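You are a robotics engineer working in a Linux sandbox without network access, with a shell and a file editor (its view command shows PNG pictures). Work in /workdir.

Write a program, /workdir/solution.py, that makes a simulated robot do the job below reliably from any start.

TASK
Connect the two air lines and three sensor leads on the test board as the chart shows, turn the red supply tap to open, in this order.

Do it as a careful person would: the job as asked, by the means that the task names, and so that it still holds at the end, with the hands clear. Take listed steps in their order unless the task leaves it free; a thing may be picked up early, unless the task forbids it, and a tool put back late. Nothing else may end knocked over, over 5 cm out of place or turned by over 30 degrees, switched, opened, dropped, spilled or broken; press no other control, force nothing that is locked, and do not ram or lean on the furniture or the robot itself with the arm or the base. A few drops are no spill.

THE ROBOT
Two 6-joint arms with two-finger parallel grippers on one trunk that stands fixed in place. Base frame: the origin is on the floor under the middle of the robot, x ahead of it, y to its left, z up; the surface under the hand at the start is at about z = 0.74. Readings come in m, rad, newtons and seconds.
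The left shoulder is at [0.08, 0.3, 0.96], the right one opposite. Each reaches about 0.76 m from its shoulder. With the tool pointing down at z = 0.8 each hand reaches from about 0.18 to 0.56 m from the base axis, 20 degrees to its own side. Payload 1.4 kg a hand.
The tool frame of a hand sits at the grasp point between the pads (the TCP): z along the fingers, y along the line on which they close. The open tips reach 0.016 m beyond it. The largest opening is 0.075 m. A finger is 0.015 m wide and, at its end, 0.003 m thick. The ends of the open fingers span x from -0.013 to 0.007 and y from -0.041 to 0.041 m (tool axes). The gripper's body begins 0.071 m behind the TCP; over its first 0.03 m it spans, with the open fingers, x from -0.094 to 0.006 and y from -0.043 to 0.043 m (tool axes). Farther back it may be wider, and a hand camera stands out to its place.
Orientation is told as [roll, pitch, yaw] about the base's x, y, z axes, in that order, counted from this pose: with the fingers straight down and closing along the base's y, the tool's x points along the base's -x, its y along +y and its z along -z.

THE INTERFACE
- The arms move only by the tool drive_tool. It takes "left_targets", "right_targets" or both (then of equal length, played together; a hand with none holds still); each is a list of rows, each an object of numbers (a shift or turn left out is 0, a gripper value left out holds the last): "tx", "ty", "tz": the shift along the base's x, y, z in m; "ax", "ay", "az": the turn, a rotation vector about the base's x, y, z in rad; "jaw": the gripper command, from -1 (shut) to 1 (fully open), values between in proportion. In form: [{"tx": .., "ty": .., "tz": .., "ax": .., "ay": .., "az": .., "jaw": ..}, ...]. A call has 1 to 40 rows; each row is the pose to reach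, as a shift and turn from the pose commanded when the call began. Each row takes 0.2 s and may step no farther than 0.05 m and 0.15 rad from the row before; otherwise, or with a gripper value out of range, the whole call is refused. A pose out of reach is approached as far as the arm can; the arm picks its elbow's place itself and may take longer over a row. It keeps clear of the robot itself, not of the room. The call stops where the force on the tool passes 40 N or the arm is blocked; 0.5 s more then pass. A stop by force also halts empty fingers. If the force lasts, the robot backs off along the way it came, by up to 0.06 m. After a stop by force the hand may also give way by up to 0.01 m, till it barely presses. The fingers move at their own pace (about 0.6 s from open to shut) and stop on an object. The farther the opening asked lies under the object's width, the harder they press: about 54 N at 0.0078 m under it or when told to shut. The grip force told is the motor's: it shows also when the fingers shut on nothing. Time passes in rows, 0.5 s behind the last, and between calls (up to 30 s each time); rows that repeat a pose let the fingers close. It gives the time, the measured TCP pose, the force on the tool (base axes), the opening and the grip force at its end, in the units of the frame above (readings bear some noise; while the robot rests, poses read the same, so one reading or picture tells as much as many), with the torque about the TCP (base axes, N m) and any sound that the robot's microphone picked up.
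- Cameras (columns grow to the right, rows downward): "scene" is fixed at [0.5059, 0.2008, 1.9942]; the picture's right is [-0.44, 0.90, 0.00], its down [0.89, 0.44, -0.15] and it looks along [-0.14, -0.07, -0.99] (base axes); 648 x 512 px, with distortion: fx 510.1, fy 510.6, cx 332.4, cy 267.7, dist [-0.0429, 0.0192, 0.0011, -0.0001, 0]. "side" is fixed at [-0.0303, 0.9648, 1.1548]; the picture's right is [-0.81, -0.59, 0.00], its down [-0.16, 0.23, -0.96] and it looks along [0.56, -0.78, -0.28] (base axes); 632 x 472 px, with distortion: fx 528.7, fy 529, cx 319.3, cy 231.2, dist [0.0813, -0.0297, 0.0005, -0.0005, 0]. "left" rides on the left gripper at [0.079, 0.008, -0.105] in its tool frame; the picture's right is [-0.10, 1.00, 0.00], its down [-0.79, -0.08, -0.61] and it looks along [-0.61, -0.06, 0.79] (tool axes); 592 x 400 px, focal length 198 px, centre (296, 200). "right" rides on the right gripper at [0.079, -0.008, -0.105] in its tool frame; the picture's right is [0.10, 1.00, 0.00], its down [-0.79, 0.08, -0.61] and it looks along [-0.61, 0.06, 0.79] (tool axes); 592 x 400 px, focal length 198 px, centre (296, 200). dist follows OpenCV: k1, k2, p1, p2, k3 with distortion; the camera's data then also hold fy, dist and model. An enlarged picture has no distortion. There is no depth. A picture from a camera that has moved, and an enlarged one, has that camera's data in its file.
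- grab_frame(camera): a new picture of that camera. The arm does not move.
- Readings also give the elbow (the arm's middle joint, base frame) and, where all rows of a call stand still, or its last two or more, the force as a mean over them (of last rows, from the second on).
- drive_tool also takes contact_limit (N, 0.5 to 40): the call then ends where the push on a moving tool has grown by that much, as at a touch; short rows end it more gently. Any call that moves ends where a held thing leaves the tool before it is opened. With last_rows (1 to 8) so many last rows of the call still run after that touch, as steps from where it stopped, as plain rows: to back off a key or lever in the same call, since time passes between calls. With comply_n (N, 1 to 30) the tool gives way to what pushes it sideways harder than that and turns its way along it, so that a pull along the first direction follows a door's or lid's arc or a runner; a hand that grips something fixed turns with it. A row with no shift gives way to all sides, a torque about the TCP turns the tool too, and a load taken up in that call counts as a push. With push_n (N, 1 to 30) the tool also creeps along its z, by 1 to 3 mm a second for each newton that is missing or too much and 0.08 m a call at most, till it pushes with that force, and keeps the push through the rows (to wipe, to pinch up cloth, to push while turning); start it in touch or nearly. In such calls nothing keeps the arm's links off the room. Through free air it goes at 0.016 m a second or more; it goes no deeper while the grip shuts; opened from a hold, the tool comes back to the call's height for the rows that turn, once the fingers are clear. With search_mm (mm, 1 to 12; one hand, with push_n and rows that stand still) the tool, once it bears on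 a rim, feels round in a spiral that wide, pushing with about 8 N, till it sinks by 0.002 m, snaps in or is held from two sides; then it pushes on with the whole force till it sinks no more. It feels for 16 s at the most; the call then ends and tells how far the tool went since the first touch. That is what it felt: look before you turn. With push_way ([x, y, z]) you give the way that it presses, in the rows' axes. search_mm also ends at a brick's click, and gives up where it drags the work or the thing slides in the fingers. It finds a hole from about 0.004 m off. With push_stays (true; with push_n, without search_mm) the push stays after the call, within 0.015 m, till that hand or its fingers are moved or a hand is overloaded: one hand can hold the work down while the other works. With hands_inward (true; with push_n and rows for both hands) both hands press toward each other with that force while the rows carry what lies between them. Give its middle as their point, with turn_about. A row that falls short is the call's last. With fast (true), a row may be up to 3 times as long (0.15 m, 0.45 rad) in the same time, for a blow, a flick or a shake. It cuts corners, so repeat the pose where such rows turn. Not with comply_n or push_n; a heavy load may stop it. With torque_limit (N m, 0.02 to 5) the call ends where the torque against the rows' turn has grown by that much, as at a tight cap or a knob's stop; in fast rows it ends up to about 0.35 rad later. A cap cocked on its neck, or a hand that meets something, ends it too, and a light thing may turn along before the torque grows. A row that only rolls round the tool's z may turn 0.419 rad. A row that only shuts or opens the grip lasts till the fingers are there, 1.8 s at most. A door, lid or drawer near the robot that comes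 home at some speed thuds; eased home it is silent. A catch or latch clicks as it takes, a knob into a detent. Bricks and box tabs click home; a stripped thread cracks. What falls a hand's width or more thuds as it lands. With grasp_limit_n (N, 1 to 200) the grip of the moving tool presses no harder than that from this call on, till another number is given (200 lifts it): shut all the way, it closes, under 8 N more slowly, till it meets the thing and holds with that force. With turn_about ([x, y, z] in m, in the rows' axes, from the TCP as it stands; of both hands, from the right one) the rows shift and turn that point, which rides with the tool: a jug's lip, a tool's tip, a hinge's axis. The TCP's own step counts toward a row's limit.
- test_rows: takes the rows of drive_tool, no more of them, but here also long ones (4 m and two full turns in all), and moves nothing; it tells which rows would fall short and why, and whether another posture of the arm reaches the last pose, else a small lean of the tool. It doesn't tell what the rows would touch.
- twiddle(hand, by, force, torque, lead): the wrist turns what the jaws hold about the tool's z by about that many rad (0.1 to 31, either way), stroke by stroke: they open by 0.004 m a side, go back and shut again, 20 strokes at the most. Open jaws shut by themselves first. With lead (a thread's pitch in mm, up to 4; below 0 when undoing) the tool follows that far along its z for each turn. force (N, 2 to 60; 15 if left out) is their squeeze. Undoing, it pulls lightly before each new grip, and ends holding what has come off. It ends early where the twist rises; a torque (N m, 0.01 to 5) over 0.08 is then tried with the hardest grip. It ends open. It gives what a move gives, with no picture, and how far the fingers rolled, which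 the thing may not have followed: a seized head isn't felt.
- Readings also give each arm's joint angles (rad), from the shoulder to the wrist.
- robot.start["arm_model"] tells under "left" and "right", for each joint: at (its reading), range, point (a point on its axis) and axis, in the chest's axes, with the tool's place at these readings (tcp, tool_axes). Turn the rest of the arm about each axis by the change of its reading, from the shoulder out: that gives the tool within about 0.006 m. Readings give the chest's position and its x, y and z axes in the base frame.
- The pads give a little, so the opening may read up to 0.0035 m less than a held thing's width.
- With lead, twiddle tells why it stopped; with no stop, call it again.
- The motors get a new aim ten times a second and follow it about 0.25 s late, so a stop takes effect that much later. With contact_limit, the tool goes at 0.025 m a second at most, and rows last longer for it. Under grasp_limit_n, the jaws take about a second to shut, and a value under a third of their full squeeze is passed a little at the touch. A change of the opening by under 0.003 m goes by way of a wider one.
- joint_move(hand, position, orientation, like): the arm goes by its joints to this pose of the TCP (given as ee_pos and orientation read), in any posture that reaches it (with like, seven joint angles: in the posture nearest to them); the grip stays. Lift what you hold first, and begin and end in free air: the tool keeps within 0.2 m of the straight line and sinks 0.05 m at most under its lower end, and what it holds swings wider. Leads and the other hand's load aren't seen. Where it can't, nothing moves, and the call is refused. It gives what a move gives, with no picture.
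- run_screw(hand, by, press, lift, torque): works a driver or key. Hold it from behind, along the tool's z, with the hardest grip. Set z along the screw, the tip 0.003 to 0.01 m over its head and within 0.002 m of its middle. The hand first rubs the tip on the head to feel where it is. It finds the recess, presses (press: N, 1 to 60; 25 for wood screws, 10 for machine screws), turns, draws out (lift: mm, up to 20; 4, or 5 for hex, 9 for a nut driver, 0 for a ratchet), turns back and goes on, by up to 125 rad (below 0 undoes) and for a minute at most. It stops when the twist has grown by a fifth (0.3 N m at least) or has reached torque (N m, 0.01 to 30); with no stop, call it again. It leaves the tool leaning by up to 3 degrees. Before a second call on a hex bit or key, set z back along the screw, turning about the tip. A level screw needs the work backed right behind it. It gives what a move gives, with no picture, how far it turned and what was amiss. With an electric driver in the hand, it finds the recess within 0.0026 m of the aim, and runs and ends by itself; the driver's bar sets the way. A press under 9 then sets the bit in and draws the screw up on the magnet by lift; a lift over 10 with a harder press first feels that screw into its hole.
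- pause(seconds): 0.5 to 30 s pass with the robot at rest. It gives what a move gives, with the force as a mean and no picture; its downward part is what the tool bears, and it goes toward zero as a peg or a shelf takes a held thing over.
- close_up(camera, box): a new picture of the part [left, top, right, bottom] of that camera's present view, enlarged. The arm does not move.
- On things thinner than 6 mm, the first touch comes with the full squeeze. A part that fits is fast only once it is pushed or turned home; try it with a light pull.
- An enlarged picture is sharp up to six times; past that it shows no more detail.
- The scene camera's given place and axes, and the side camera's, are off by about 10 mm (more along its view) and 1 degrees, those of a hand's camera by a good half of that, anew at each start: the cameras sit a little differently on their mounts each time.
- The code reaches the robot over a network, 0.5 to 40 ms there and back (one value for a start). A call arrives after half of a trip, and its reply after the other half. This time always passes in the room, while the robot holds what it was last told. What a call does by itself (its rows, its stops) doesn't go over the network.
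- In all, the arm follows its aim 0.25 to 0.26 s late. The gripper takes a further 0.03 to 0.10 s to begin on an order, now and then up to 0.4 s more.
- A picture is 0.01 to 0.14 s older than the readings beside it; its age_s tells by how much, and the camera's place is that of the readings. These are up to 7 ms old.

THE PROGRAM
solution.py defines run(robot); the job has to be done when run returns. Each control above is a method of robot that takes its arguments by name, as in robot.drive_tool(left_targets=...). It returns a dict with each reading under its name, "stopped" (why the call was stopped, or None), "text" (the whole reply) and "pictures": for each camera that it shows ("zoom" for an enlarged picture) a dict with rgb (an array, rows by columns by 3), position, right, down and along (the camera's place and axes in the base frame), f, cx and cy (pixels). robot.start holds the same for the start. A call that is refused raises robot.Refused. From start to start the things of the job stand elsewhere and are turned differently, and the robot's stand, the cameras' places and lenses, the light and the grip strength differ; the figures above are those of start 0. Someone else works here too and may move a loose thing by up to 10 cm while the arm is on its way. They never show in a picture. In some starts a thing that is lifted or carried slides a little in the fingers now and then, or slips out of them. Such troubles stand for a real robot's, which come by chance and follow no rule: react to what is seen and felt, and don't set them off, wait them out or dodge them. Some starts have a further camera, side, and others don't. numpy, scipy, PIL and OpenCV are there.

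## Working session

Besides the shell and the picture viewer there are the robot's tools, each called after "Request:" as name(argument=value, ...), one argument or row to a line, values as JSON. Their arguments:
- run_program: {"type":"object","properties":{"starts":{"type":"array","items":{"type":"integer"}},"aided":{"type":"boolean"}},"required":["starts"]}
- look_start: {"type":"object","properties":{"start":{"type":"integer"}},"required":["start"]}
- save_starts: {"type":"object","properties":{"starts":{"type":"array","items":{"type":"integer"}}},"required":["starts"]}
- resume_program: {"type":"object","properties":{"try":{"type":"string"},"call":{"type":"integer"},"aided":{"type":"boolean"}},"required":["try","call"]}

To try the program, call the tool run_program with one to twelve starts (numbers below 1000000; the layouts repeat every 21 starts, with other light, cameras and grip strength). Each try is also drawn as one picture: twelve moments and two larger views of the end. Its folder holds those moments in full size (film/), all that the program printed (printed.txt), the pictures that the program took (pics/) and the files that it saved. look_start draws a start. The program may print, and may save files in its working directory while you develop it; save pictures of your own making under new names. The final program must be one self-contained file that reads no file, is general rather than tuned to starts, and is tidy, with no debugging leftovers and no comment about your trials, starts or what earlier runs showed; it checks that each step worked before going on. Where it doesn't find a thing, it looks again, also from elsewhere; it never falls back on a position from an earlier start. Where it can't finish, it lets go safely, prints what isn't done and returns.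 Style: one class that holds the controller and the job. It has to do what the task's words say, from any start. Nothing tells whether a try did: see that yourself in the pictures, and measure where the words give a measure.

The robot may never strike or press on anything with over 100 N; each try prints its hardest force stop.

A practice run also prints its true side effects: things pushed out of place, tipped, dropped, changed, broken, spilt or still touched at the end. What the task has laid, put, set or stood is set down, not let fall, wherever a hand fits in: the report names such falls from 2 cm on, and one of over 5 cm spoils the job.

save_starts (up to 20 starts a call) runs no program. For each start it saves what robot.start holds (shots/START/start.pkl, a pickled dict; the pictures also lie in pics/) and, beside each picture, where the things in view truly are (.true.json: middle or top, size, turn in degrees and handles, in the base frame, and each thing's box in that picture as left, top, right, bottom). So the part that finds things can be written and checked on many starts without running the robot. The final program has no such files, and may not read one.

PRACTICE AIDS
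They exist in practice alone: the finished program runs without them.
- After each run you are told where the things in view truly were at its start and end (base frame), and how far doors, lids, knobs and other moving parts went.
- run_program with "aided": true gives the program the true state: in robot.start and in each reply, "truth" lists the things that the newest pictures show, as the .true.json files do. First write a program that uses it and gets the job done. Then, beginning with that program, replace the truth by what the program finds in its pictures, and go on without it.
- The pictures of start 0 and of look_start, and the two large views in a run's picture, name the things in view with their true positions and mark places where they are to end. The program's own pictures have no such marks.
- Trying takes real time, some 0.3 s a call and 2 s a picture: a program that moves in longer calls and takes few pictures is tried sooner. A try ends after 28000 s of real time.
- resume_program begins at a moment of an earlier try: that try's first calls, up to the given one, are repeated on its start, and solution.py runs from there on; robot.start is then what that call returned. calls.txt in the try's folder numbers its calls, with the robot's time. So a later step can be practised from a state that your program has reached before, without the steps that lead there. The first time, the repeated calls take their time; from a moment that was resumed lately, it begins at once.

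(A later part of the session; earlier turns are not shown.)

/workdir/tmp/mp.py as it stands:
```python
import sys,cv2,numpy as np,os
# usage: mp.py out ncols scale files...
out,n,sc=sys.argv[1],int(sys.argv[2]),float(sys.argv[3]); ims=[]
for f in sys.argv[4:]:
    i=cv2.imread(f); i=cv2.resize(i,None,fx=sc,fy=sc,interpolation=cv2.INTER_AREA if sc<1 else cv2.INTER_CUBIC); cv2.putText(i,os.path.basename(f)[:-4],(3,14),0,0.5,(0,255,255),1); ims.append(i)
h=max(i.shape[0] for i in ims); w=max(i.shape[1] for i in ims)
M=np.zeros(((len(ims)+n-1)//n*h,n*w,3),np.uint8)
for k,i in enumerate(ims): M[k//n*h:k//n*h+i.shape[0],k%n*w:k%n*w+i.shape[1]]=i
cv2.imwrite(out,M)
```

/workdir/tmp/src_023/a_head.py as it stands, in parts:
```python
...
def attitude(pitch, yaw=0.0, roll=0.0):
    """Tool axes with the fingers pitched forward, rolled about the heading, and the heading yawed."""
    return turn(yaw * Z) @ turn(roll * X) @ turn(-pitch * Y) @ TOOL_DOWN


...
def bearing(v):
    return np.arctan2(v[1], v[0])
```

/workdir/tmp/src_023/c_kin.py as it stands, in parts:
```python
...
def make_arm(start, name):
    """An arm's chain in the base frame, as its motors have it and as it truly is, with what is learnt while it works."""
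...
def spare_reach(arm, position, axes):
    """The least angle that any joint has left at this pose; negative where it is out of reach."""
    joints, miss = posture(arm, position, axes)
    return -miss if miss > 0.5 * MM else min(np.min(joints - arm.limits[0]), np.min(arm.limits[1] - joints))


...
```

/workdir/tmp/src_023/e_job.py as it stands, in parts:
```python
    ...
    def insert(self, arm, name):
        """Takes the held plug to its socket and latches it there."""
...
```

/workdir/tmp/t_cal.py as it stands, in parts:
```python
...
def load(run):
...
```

View /workdir/tmp/o.png

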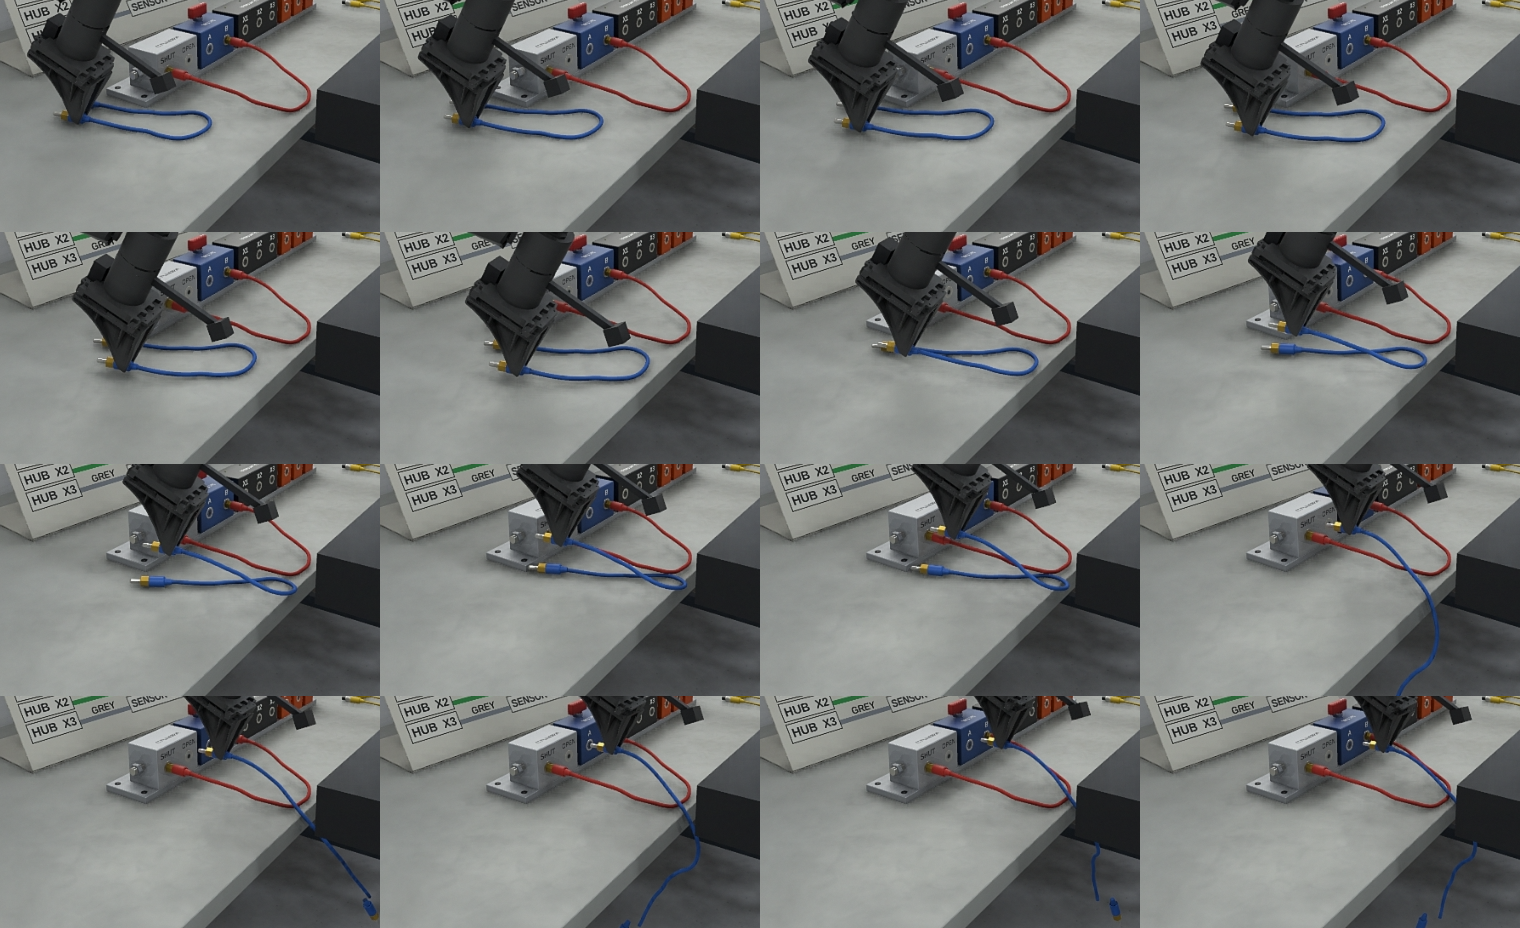

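```bash
cd /workdir && for s in 5 6; do echo == $s; grep -v '^~' runs/023_start$s/log.txt | awk '/SEATED/{exit} {print}' | grep  '=====\|SETBACK\|carried\|snap\|tugged\| rest \|pinch\|hold \|lane\|grip miss\|TEXT.*force' | cut -c1-170 | head -42; done
```

```text
== 5
c33 t47 ===== TUG red [432 575 742] 9.8 rest 65 clutter 0.00168 [14.0 0.0 0.0] ((505 635 747 11) (514 577 748 5))
c39 t53<17> pinch [0.4 -0.6 4.7] [-1.2 0.6 8.3]
c40 t55 hold 3.7
c40 t55 rest [433 486 746] 0
c40 t55 lane 0 2 0.5
c42 t64 carried ((436 608 747 26) (446 492 757 13))
c45 t71 tugged ((436 606 748 27) (448 481 748 1))
c56 t86 ===== TUG blue [504 502 742] -7.04 rest 25 clutter 0.000984 [14.0 0.0 0.0] ((552 541 748 -8) (545 490 748 -5))
c62 t92<27> pinch [-0.5 0.4 3.6] [1.7 0.5 6.7]
c63 t94 hold 3.7
c63 t94 rest [403 456 746] 0
c63 t94 lane 0 3 0.5
c65 t108 carried ((440 507 748 -8) (418 447 770 -4))
c68 t114 tugged ((440 507 748 -7) (420 446 748 -8))
c81 t132 ===== TUG blue [382 519 742] -6.6 rest 40 clutter 0.00919 [14.0 0.0 0.0] ((440 507 748 -7) (420 446 748 -8))
c87 t139<38> pinch [-1.6 -2.6 3.9] [-2.3 -0.8 8.4]
c88 t140 hold 4
c88 t140 rest [433 576 746] 0
c88 t140 lane 0 1 0.5
c89 t145 carried ((451 567 764 -3) (433 460 747 -17))
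c92 t151 tugged ((454 567 748 0) (434 461 747 -18))
c104 t165 ===== TUG blue [410 576 742] 0.205 rest 25 clutter 0.0025 [14.0 0.0 0.0] ((454 567 748 0) (434 461 747 -18))
c110 t171<48> pinch [-0.1 0.5 4.8] [0.2 1.0 7.1]
c111 t173 hold 4.1
c111 t173 rest [433 426 746] 0
c111 t173 lane 0 1 0.334
c112 t180 carried ((450 425 768 1) (442 456 748 25))
c115 t186 tugged ((449 425 748 -6) (441 465 747 24))
c125 t199 ===== TUG red [355 634 742] 21.5 rest 25 clutter 0 [14.0 0.0 0.0] ((396 642 748 21) (415 484 747 -17))
c131 t206<56> pinch [-0.4 -0.2 6.3] [-1.3 -0.7 7.9]
c132 t207 hold 3.7
c132 t207 rest [433 546 746] 0
c132 t207 lane 0 1 0.495
c133 t214 carried ((449 546 765 3) (416 482 747 -11))
c136 t221 tugged ((442 538 748 -10) (417 482 747 -12))
c144 t233 ===== TUG red [376 496 742] -11.4 rest 25 clutter 0 [14.0 0.0 0.0] ((442 538 748 -10) (417 482 747 -12))
c150 t239<64> pinch [-1.9 -1.9 3.5] [-0.4 -0.8 9.1]
c151 t241 hold 3.8
c151 t241 rest [433 606 746] 0
c151 t241 lane 0 1 0.441
c152 t249 carried ((438 542 748 -35) (451 598 766 -2))
c155 t255 tugged ((437 541 748 -36) (453 599 748 -1))
== 6
c35 t48 ===== red B [540 458 746] 5.38 [0.00 0.00]
c39 t53<16> grip miss [0.3 -1.6 1.5] 1.44 0.933 747 [0.0 0.0 2.6]
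c40 t54 lane 0 3 0.159
c43 t79 carried ((348 337 748 48) (391 141 791 0))
c54 t87 snap 20 ((348 331 748 57) (436 139 782 0))
c64 t102 ===== red SHUT [348 321 743] 57.6 [0.00 0.00]
c68 t106<29> grip miss [-2.3 0.8 -0.5] 1.75 0.927 744 [-0.6 0.2 5.1]
c69 t108 lane 0 1 0.5
c71 t124 carried ((392 297 793 1) (436 139 782 0))
c84 t134 snap 20 ((436 301 782 -1) (436 139 782 0))
c99 t153 ===== blue A [598 383 747] 19.9 [0.05 0.00]
c103 t158<45> grip miss [0.9 -0.9 3.0] 5.38 0.986 746 [0.6 0.3 2.5]
c105 t160<46> grip miss [0.2 -0.7 1.6] 5.49 0.974 747 [1.8 1.1 5.4]
c106 t162 lane 8 3 0.226
c110 t189 carried ((391 193 791 0) (551 284 750 69))
c128 t201 snap 20 ((436 191 782 0) (551 279 749 66))
c151 t230 SETBACK the blue lead lies free nowhere near its plug
c185 t276 ===== TUG blue [390 191 779] -139 rest 380 clutter 0.296 [40.0 -16.0 57.3] ((436 191 782 0) (551 277 749 66))
c187 t285 SETBACK the blue lead is not where it was
c208 t314 SETBACK the blue lead lies free nowhere near its plug
c229 t346 SETBACK the blue lead lies free nowhere near its plug
c250 t375 SETBACK the blue lead lies free nowhere near its plug
c283 t418 ===== TUG blue [390 192 779] -154 rest 380 clutter 0.362 [40.0 8.0 57.3] ((436 191 782 0) (551 277 749 66))
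c289 t434<140> pinch [1.2 -0.3 -3.4] [0.6 0.2 2.4]
c290 t436 hold 4.2
c290 t436 SETBACK there is no room for the blue plug
c312 t466 SETBACK the blue lead lies free nowhere near its plug
c333 t494 SETBACK the blue lead lies free nowhere near its plug
c353 t526 SETBACK the blue lead lies free nowhere near its plug
c373 t555 SETBACK the blue lead lies free nowhere near its plug
c393 t586 SETBACK the blue lead lies free nowhere near its plug
c413 t615 SETBACK the blue lead lies free nowhere near its plug
c434 t645 SETBACK the blue lead lies free nowhere near its plug
c455 t677 SETBACK the blue lead lies free nowhere near its plug
c476 t707 SETBACK the blue lead lies free nowhere near its plug
```

```bash
cd /workdir && cat tmp/top.py | head -30; python3 tmp/mp.py tmp/o.png 2 1.0 runs/023_start5/d00[78]_wide.jpg runs/023_start6/d00[789]_wide.jpg 2>&1 | tail -1; ls runs/023_start5/*wide* | head -8;  ls runs/023_start6/*wide* | head -8
```

```text
import pickle,sys,numpy as np,cv2
def top(pic,x0=0.15,x1=0.75,y0=-0.72,y1=0.78,res=0.002,z=0.745):
    xs=np.arange(x1,x0,-res); ys=np.arange(y1,y0,-res)
    P=np.stack(np.broadcast_arrays(xs[:,None],ys[None,:],z),-1).reshape(-1,3)
    A=np.array([pic['right'],pic['down'],pic['along']]); L=(P-pic['position'])@A.T
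    K=np.array([[pic['f'],0,pic['cx']],[0,pic.get('fy',pic['f']),pic['cy']],[0,0,1.]])
    uv=cv2.projectPoints(L,np.zeros(3),np.zeros(3),K,np.array(pic.get('dist',[0]*5),float))[0].reshape(len(xs),len(ys),2).astype('f4')
    return cv2.remap(pic['rgb'],uv,None,cv2.INTER_CUBIC)
if __name__=='__main__':
    ims=[]
    for s in map(int,sys.argv[1:]):
        st=pickle.load(open(f'/workdir/shots/{s}/start.pkl','rb'))
        im=top(st['pictures']['scene'],res=0.0024)[...,::-1].copy(); cv2.putText(im,str(s),(5,20),0,0.7,(0,255,255),2); ims.append(im)
    while len(ims)%3: ims.append(ims[0]*0)
    cv2.imwrite('/workdir/tmp/m.png',np.vstack([np.hstack(ims[i:i+3]) for i in range(0,len(ims),3)]))
runs/023_start5/d008_wide.jpg
runs/023_start5/d018_wide.jpg
runs/023_start5/d028_wide.jpg
runs/023_start5/d039_wide.jpg
runs/023_start5/d049_wide.jpg
runs/023_start5/d057_wide.jpg
runs/023_start5/d065_wide.jpg
runs/023_start5/d086_wide.jpg
runs/023_start6/d008_wide.jpg
runs/023_start6/d011_wide.jpg
runs/023_start6/d025_wide.jpg
runs/023_start6/d039_wide.jpg
runs/023_start6/d040_wide.jpg
runs/023_start6/d059_wide.jpg
runs/023_start6/d062_wide.jpg
runs/023_start6/d063_wide.jpg
```

```bash
cd /workdir && grep 'plans' runs/023_start5/log.txt | head -4 | cut -c1-330; grep -v '^~' runs/023_start5/log.txt | awk '/SEATED/{exit} {print}' | grep  '=====\|SETBACK\|carried\|snap\|tugged\|lane\|TEXT.*force' | cut -c1-170 | sed -n 25,48p;  python3 tmp/mp.py tmp/o.png 3 0.85 runs/023_start5/d0{08,65,86}_wide.jpg runs/023_start6/d0{08,11,59}_wide.jpg
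```

```text
c28 t36 plans 1 [0.0 63.1 0.0 0.0] ((blue 290 [0.03 0.00] (0 [28.0 0.0 0.0])) (blue 381 [0.37 0.06] (0 [28.0 0.0 0.0])) (red 300 [0.00 0.00] (0 [28.0 0.0 0.0])) (red 270 [0.00 0.40] (0 [28.0 0.0 0.0]))) truth (((577 531 747 -18) (564 483 747 -18)) ((505 635 747 11) (514 577 748 5)))
c51 t75 plans 1 [0.00 0.00 0.00 0.00] ((blue 257 [0.05 0.00] (0 [28.0 0.0 0.0])) (blue 339 [0.17 0.00] (0 [28.0 0.0 0.0])) (red 306 [0.00 0.01] (0 [28.0 0.0 0.0])) (red 258 [0.70 0.01] (0 [28.0 0.0 0.0]))) truth (((552 541 748 -8) (545 490 748 -5)) ((436 606 748 27) (448 481 748 1)))
c74 t118 plans 1 [0.00 0.00 0.00 0.00] ((blue 318 [0.95 0.76] (0 [28.0 0.0 0.0])) (blue 305 [0.06 0.53] (0 [28.0 0.0 0.0])) (red 328 [0.93 0.89] (0 [28.0 0.0 0.0])) (red 309 [0.05 0.00] (0 [28.0 0.0 0.0]))) truth (((440 507 748 -7) (420 446 748 -8)) ((396 642 748 21) (414 481 747 -19)))
c99 t154 plans 1 [0.00 0.00 0.00 0.00] ((blue 300 [0.00 0.00] (0 [28.0 0.0 0.0])) (blue 326 [0.56 0.21] (0 [28.0 0.0 0.0])) (red 328 [0.55 0.84] (0 [28.0 0.0 0.0])) (red 308 [0.04 0.00] (0 [28.0 0.0 0.0]))) truth (((454 567 748 0) (434 461 747 -18)) ((396 641 748 21) (415 482 747 -18)))
c162 t264 ===== red B [422 558 747] -35.9 [0.32 0.18]
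c167 t270 lane 0 1 0.158
c170 t292 carried ((444 244 795 1) (393 454 750 69))
c190 t305 snap 20 ((486 239 782 0) (393 454 750 69))
c203 t326 ===== TUG red [372 388 742] 81.5 rest 55 clutter 0 [14.0 0.0 0.0] ((486 239 782 -1) (393 454 750 69))
c210 t337 lane 0 1 0.446
c212 t354 carried ((486 239 782 -1) (449 512 766 229))
c215 t361 tugged ((486 239 782 -1) (408 523 752 235))
c224 t377 ===== TUG red [399 318 742] 72.2 rest 25 clutter 0 [14.0 0.0 0.0] ((486 239 782 -1) (411 355 748 70))
c231 t386 lane 0 1 0.248
c234 t409 carried ((486 239 782 -1) (452 505 768 203))
c237 t416 tugged ((486 239 782 -1) (428 522 766 234))
c246 t429 ===== TUG blue [346 378 742] 17 rest 100 clutter 0.00102 [14.0 0.0 0.0] ((450 426 748 25) (421 458 748 59))
c253 t437 lane 0 2 0.353
c255 t452 carried ((410 468 752 -33) (428 486 747 12))
c258 t459 tugged ((415 466 749 -18) (427 489 747 13))
c269 t474 ===== TUG blue [340 470 742] 21.1 rest 65 clutter 0.00532 [14.0 0.0 0.0] ((415 466 749 -18) (427 489 747 13))
c276 t482 lane 0 1 0.5
c277 t488 carried ((444 540 756 -2) (449 563 751 26))
c280 t493 tugged ((445 542 749 -1) (449 566 748 29))
c308 t527 ===== TUG red [303 297 742] 180 rest 240 clutter 0 [14.0 0.0 57.3] ((486 239 782 -1) (297 246 536 247))
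c315 t539 SETBACK there is no room for the red plug
c344 t580 ===== TUG red [322 295 744] 166 rest 260 clutter 0 [14.0 0.0 57.3] ((486 239 782 -1) (298 245 535 248))
c351 t592 SETBACK there is no room for the red plug
```

View /workdir/tmp/o.png

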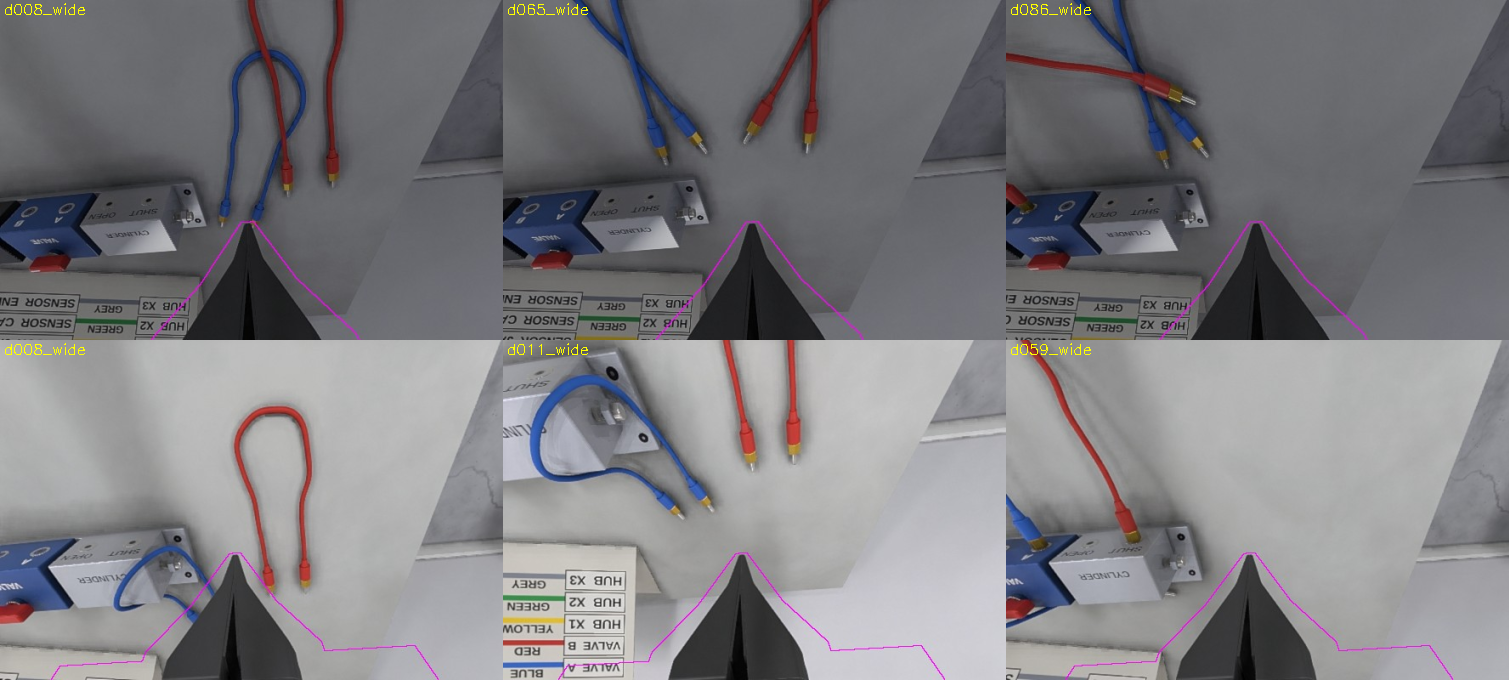

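```bash
cd /workdir && grep ' sight ' runs/023_start5/log.txt | head -3 | cut -c1-150; cat > solution.py <<'E'
import numpy as np, cv2
def run(robot):
    def show(r):
        T=[t for t in r.get('truth',[]) if t['name'].startswith('blue air plug')]
        print(f"t{r['clock']:.1f}",np.round(np.array(r['left_ee_pos'])*1000).astype(int),r['left_wrist_force'],r.get('heard'),r['stopped'],[round(t['centre'][0]*1000,1) for t in T if t['centre'][2]>0.7],flush=True)
    show(robot.start)
    for i in range(12):
        r=robot.drive_tool(left_targets=[dict(tx=-0.002),dict(tx=-0.004),dict(tx=-0.004),dict(tx=-0.004)]); show(r)
        if r['stopped'] or r['left_ee_pos'][0]<robot.start['left_ee_pos'][0]-0.02: break
E
sed -n 139,143p runs/023_start3/calls.txt
```

```text
c30 t42<13> sight [496 583 748] 4.8 -0.35 1 clutter [0.15 0.97]
c53 t81<23> sight [529 498 746] -4.54 1.78 1 clutter [0.41 0.90]
c76 t124<33> sight [422 516 746] -6.6 1.47 1 clutter [0.47 0.94]
139 191.9 s close_up
140 193.8 s drive_tool
141 195.1 s drive_tool
142 196.7 s drive_tool
143 198.4 s drive_tool
```

Request:
resume_program(
  try="023_start3",
  call=141,
  aided=true,
)

```text
start 3: the program ran to its end; ended at 207 s after 9 calls; force stops 0; side effects: tr blue line a is still touched; picture: runs/025_start3/film.png
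truly, at the start (base frame, m): blue air line middle [0.423, 0.47, 0.744]; blue air plug middle [0.545, 0.498, 0.747], turned -91.0 degrees; blue air plug middle [0.544, 0.448, 0.747], turned -91.0 degrees; red air line middle [0.299, 0.541, 0.744]; red air plug middle [0.421, 0.562, 0.747], turned -92.0 degrees; red air plug middle [0.419, 0.512, 0.747], turned -92.0 degrees; yellow sensor lead middle [0.264, -0.282, 0.743]; yellow sensor plug middle [0.381, -0.252, 0.747], turned -87.0 degrees; yellow sensor plug middle [0.384, -0.301, 0.747], turned -87.0 degrees; green sensor lead middle [0.401, -0.367, 0.743]; green sensor plug middle [0.511, -0.312, 0.747], turned -73.0 degrees; green sensor plug middle [0.521, -0.361, 0.747], turned -73.0 degrees; grey sensor lead middle [0.422, -0.503, 0.746]; grey sensor plug middle [0.54, -0.472, 0.747], turned 107.0 degrees; grey sensor plug middle [0.53, -0.523, 0.748], turned 72.0 degrees; red supply tap middle [0.494, 0.215, 0.834], turned to 0.0 degrees (shut 0.0, open 90.0)
truly, at the end (base frame, m): blue air line middle [0.263, 0.237, 0.689]; blue air plug middle [0.411, 0.242, 0.78], turned -90.0 degrees; blue air plug middle [0.253, 0.22, 0.501], turned 180.0 degrees; red air line middle [0.321, 0.27, 0.762]; red air plug middle [0.436, 0.351, 0.782], turned -90.0 degrees; red air plug middle [0.436, 0.189, 0.782], turned -90.0 degrees; yellow sensor lead middle [0.264, -0.282, 0.743]; yellow sensor plug middle [0.381, -0.252, 0.747], turned -87.0 degrees; yellow sensor plug middle [0.384, -0.301, 0.747], turned -87.0 degrees; green sensor lead middle [0.401, -0.367, 0.743]; green sensor plug middle [0.511, -0.312, 0.747], turned -73.0 degrees; green sensor plug middle [0.521, -0.361, 0.747], turned -73.0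 degrees; grey sensor lead middle [0.422, -0.503, 0.746]; grey sensor plug middle [0.54, -0.472, 0.747], turned 107.0 degrees; grey sensor plug middle [0.53, -0.523, 0.748], turned 72.0 degrees; red supply tap middle [0.494, 0.215, 0.834], turned to 0.0 degrees (shut 0.0, open 90.0)
truly, parts that move: red supply tap turns from 0 (shut) to 90 (open) degrees: 0 at the start, 0 to 0 on the way, 0 at the end
t195.1 [418 241 791] [-0.6, -0.9, -0.3] None None [436.0]
t196.4 [418 240 791] [1.8, -0.6, 0.6] None None [436.0]
t197.8 [418 240 790] [4.5, -0.7, -0.6] None None [436.0]
t199.1 [418 240 790] [5.9, -1.9, -1.3] None None [436.0]
t200.4 [418 240 789] [6.6, -0.8, -4.0] None None [436.0]
t201.7 [417 240 789] [9.2, 0.9, -5.4] None None [436.0]
t203.0 [417 240 789] [10.3, 0.0, -8.9] None None [436.0]
t204.3 [416 240 789] [13.9, -0.8, -10.5] None None [436.0]
t205.6 [416 239 789] [15.3, 0.5, -12.4] None None [435.0]
t206.9 [393 240 790] [3.4, 0.4, -2.8] pop None [411.0]
```

```bash
cd /workdir && cat > tmp/t_stand.py <<'E'
import pickle,sys,glob
for f in ['a_head','b_vis','c_kin']: exec(compile(open(f'/workdir/src/{f}.py').read(),f,'exec'))
sys.path.insert(0,'tmp'); from raw import raw
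np.set_printoptions(precision=0,suppress=True,linewidth=200)
def rays(s,px):
    p=pickle.load(open(f'shots/{s}/start.pkl','rb'))['pictures']['scene']
    K=np.array([[p['f'],0,p['cx']],[0,p.get('fy',p['f']),p['cy']],[0,0,1.]])
    u=cv2.undistortPoints(np.array(px,float).reshape(-1,1,2),K,np.array(p.get('dist',[0]*5),float)).reshape(-1,2)
    return np.array(p['position']),np.c_[u,np.ones(len(u))]@np.array([p['right'],p['down'],p['along']])
for z in (0.78,0.80,0.82,0.84):
    for s,px in ((0,[(150,97),(192,11),(520,158)]),(4,[(1068-648,421)]),(3,[(397,369)]),(1,[(992-648,119),(1090-648,341),(1220-648,315)])):
        e,r=rays(s,px); print(z,s,((e+r*((z-e[2])/r[:,2:]))[:,:2]*1000).tolist().__repr__()[:0],(e+r*((z-e[2])/r[:,2:]))[:,:2].ravel()*1000,end=' | ')
    print()
print('table corners')
for s,px in ((0,[(95,117),(554,329)]),(1,[(1095-648,484),(957-648,123)])):
    e,r=rays(s,px); print((e+r*((0.74-e[2])/r[:,2:]))[:,:2].ravel()*1000)
for s in (1,3,5,7):
    R=raw(f'runs/023_start{s}'); out=[]
    for c,(n,k,r) in R.items():
        if n!='drive_tool': continue
        for h in ('left','right'):
            if h+'_targets' not in k: continue
            A=Rotation.from_euler('xyz',r[h+'_orientation']).as_matrix()@TOOL_DOWN; cam=np.array(r[h+'_ee_pos'])+A@[0.079,0,-0.105]
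            if cam[0]<0.215 and cam[2]<0.86: out.append((c,h[0],*np.round(cam*1000).astype(int).tolist(),round(r[h+'_wrist_force'][2])))
    print(s,out[:14])
E
python3 tmp/t_stand.py
```

```text
0.78 0  [ 145. -500. -117. -522. -123.  416.] | 0.78 4  [237. 320.] | 0.78 3  [222. 288.] | 0.78 1  [ 125. -554.  148.  374. -144.  367.] | 
0.8 0  [ 151. -488. -107. -510. -112.  413.] | 0.8 4  [222. 345.] | 0.8 3  [205. 327.] | 0.8 1  [ 134. -519.  156.  391. -130.  384.] | 
0.82 0  [ 157. -476.  -97. -498. -102.  409.] | 0.82 4  [206. 369.] | 0.82 3  [189. 365.] | 0.82 1  [ 143. -483.  165.  407. -115.  400.] | 
0.84 0  [ 163. -465.  -87. -486.  -92.  406.] | 0.84 4  [191. 393.] | 0.84 3  [172. 403.] | 0.84 1  [ 152. -447.  173.  424. -101.  417.] | 
table corners
[ 246. -627.  226.  671.]
[ 236.  653.  221. -626.]
1 [(467, 'l', 199, 189, 852, 3), (469, 'l', 199, 189, 851, 2), (470, 'l', 198, 189, 850, 3), (648, 'l', 204, 197, 852, 2), (650, 'l', 204, 197, 851, 2), (651, 'l', 204, 197, 851, 2)]
3 [(222, 'l', 194, 271, 850, 2), (224, 'l', 194, 271, 850, 1), (225, 'l', 194, 272, 849, 1), (260, 'l', 213, 262, 856, 3), (262, 'l', 213, 262, 856, 2), (263, 'l', 213, 262, 855, 1), (383, 'l', 194, 266, 848, 2), (385, 'l', 194, 266, 848, 2), (386, 'l', 194, 267, 848, 2), (462, 'l', 212, 262, 855, 2), (464, 'l', 213, 262, 855, 2), (465, 'l', 212, 262, 855, 1), (582, 'l', 193, 267, 850, 3), (584, 'l', 192, 267, 849, 2)]
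5 [(256, 'l', 199, 535, 844, 8), (257, 'l', 198, 528, 845, 3), (311, 'l', 198, 284, 854, 3), (313, 'l', 196, 286, 843, 15), (315, 'l', 197, 286, 843, 17), (316, 'l', 197, 285, 844, 1)]
7 [(134, 'l', 191, 210, 852, 2), (136, 'l', 191, 210, 852, 1), (138, 'l', 191, 210, 852, 3), (140, 'l', 191, 210, 851, 2), (182, 'l', 192, 217, 854, 2), (184, 'l', 193, 212, 843, 3), (186, 'l', 193, 212, 843, 1), (187, 'l', 176, 207, 860, -2), (188, 'l', 206, 277, 854, 2), (189, 'l', 209, 276, 841, 4), (191, 'l', 197, 281, 857, 3), (192, 'l', 198, 282, 855, 2)]
```

```bash
cd /workdir && cat > tmp/t_high.py <<'E'
import pickle,sys,glob
for f in ['a_head','b_vis','c_kin']: exec(compile(open(f'/workdir/src/{f}.py').read(),f,'exec'))
print({tuple(np.round(pickle.load(open(f'shots/{s}/start.pkl','rb'))['chest position'],3).tolist()) for s in range(0,40,3)})
st=pickle.load(open('shots/0/start.pkl','rb')); arm=make_arm(st,'left'); print(np.round(arm.limits,2))
for xy in ((0.3,0.3),(0.39,0.14),(0.38,0.5),(0.5,0.45),(0.62,0.4),(0.62,0.55)):
    out=[]
    for z in (0.85,0.95,1.05,1.15,1.25,1.32,1.38):
        yaw=bearing(np.r_[xy,0]-arm.points[0])
        ok=[p for p in range(0,121,5) if spare_reach(arm,np.r_[xy,z],attitude(p*DEG,0))>0.1]
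        out.append(f'{z}:{ok[0]}-{ok[-1]}' if ok else f'{z}:-')
    print(xy,*out)
E
python3 tmp/t_high.py; cat tmp/truth.py | head -20
```

```text
{(0.0, 0.0, 0.96)}
[[-2.52 -1.48  0.45 -1.48  0.09 -2.  ]
 [ 2.96  2.    2.99  1.48  3.05  2.  ]]
(0.3, 0.3) 0.85:0-40 0.95:0-65 1.05:15-90 1.15:40-115 1.25:60-120 1.32:70-120 1.38:80-120
(0.39, 0.14) 0.85:0-75 0.95:0-90 1.05:20-100 1.15:40-110 1.25:60-120 1.32:75-120 1.38:85-120
(0.38, 0.5) 0.85:0-75 0.95:0-90 1.05:20-100 1.15:45-110 1.25:60-120 1.32:75-120 1.38:90-120
(0.5, 0.45) 0.85:0-80 0.95:15-90 1.05:30-100 1.15:45-115 1.25:65-120 1.32:80-120 1.38:95-120
(0.62, 0.4) 0.85:25-85 0.95:35-95 1.05:45-105 1.15:60-120 1.25:80-120 1.32:95-120 1.38:105-120
(0.62, 0.55) 0.85:40-95 0.95:45-100 1.05:60-110 1.15:75-120 1.25:90-120 1.32:105-120 1.38:120-120
import json,glob,pickle,numpy as np
def truth(s):
    T={}
    for f in glob.glob(f'/workdir/shots/{s}/pics/*.true.json'):
        for t in json.load(open(f))['things']:
            T[(t['name'],tuple(t['centre']))]=t
    return list(T.values())
if __name__=='__main__':
  for s in range(24):
    d=pickle.load(open(f'shots/{s}/start.pkl','rb'))
    T=truth(s)
    o=f'{s} L{np.round(d["left_ee_pos"],2)} R{np.round(d["right_ee_pos"],2)} chest {d["chest position"][2]} '
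    for t in T:
        if 'tap' in t['name']: o+=f'tap {t["pivot"]}'
    o+='\n   '
    for c in ['blue','red','yellow','green','grey']:
        o+=' | '+c[:3]+' '+' '.join(f'({t["centre"][0]:.2f},{t["centre"][1]:.2f},{t["centre"][2]:.3f},{t["yaw"]+90:.0f})' for t in T if t['name'].startswith(c) and 'plug' in t['name'])
    print(o)
```

```bash
cd /workdir && python3 - <<'E'
import json,glob
for s in range(21):
    T={}
    for f in glob.glob(f'shots/{s}/pics/*.true.json'):
        d=json.load(open(f)); d=d if isinstance(d,list) else d.get('things',d)
        for t in d: T[(t['name'],tuple(t.get('centre',t.get('middle'))))]=t
    tap=[k[1] for k in T if 'tap' in k[0]]
    o=[f'{s}: tap {tap[0][0]:.2f},{tap[0][1]:.3f}' if tap else f'{s}:']
    for c in ('blue','red','yellow','green','grey'):
        mid=[k[1] for k in T if k[0].startswith(c) and ('line' in k[0] or 'lead' in k[0])]
        if mid and mid[0][2]>0.75:
            o.append(c+' z%.3f '%mid[0][2]+' '.join('(%d %d %d|%d)'%(*[x*1000 for x in k[1]],(T[k]['yaw']+180)%180-90) for k in T if k[0].startswith(c) and 'plug' in k[0]))
    print(*o)
E
```

```text
0: tap 0.49,0.215
1: tap 0.49,0.165
2: tap 0.49,0.165
3: tap 0.49,0.215
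4: tap 0.49,0.215
5: tap 0.54,0.265
6: tap 0.49,0.165 blue z0.784 (605 380 748|18) (618 331 747|20)
7: tap 0.49,0.165
8: tap 0.54,0.165
9: tap 0.49,0.265
10: tap 0.49,0.165
11: tap 0.49,0.165
12: tap 0.49,0.115
13: tap 0.54,0.265
14: tap 0.49,0.265 yellow z0.784 (579 -153 747|-34) (551 -195 747|-34)
15: tap 0.49,0.265 yellow z0.791 (605 -116 747|-24) (584 -162 748|-25)
16: tap 0.49,0.265
17: tap 0.49,0.165
18: tap 0.54,0.215
19: tap 0.49,0.165 red z0.753 (601 585 748|42) (626 555 748|43) yellow z0.780 (641 -205 747|-2) (639 -255 747|-3)
20: tap 0.49,0.165
```

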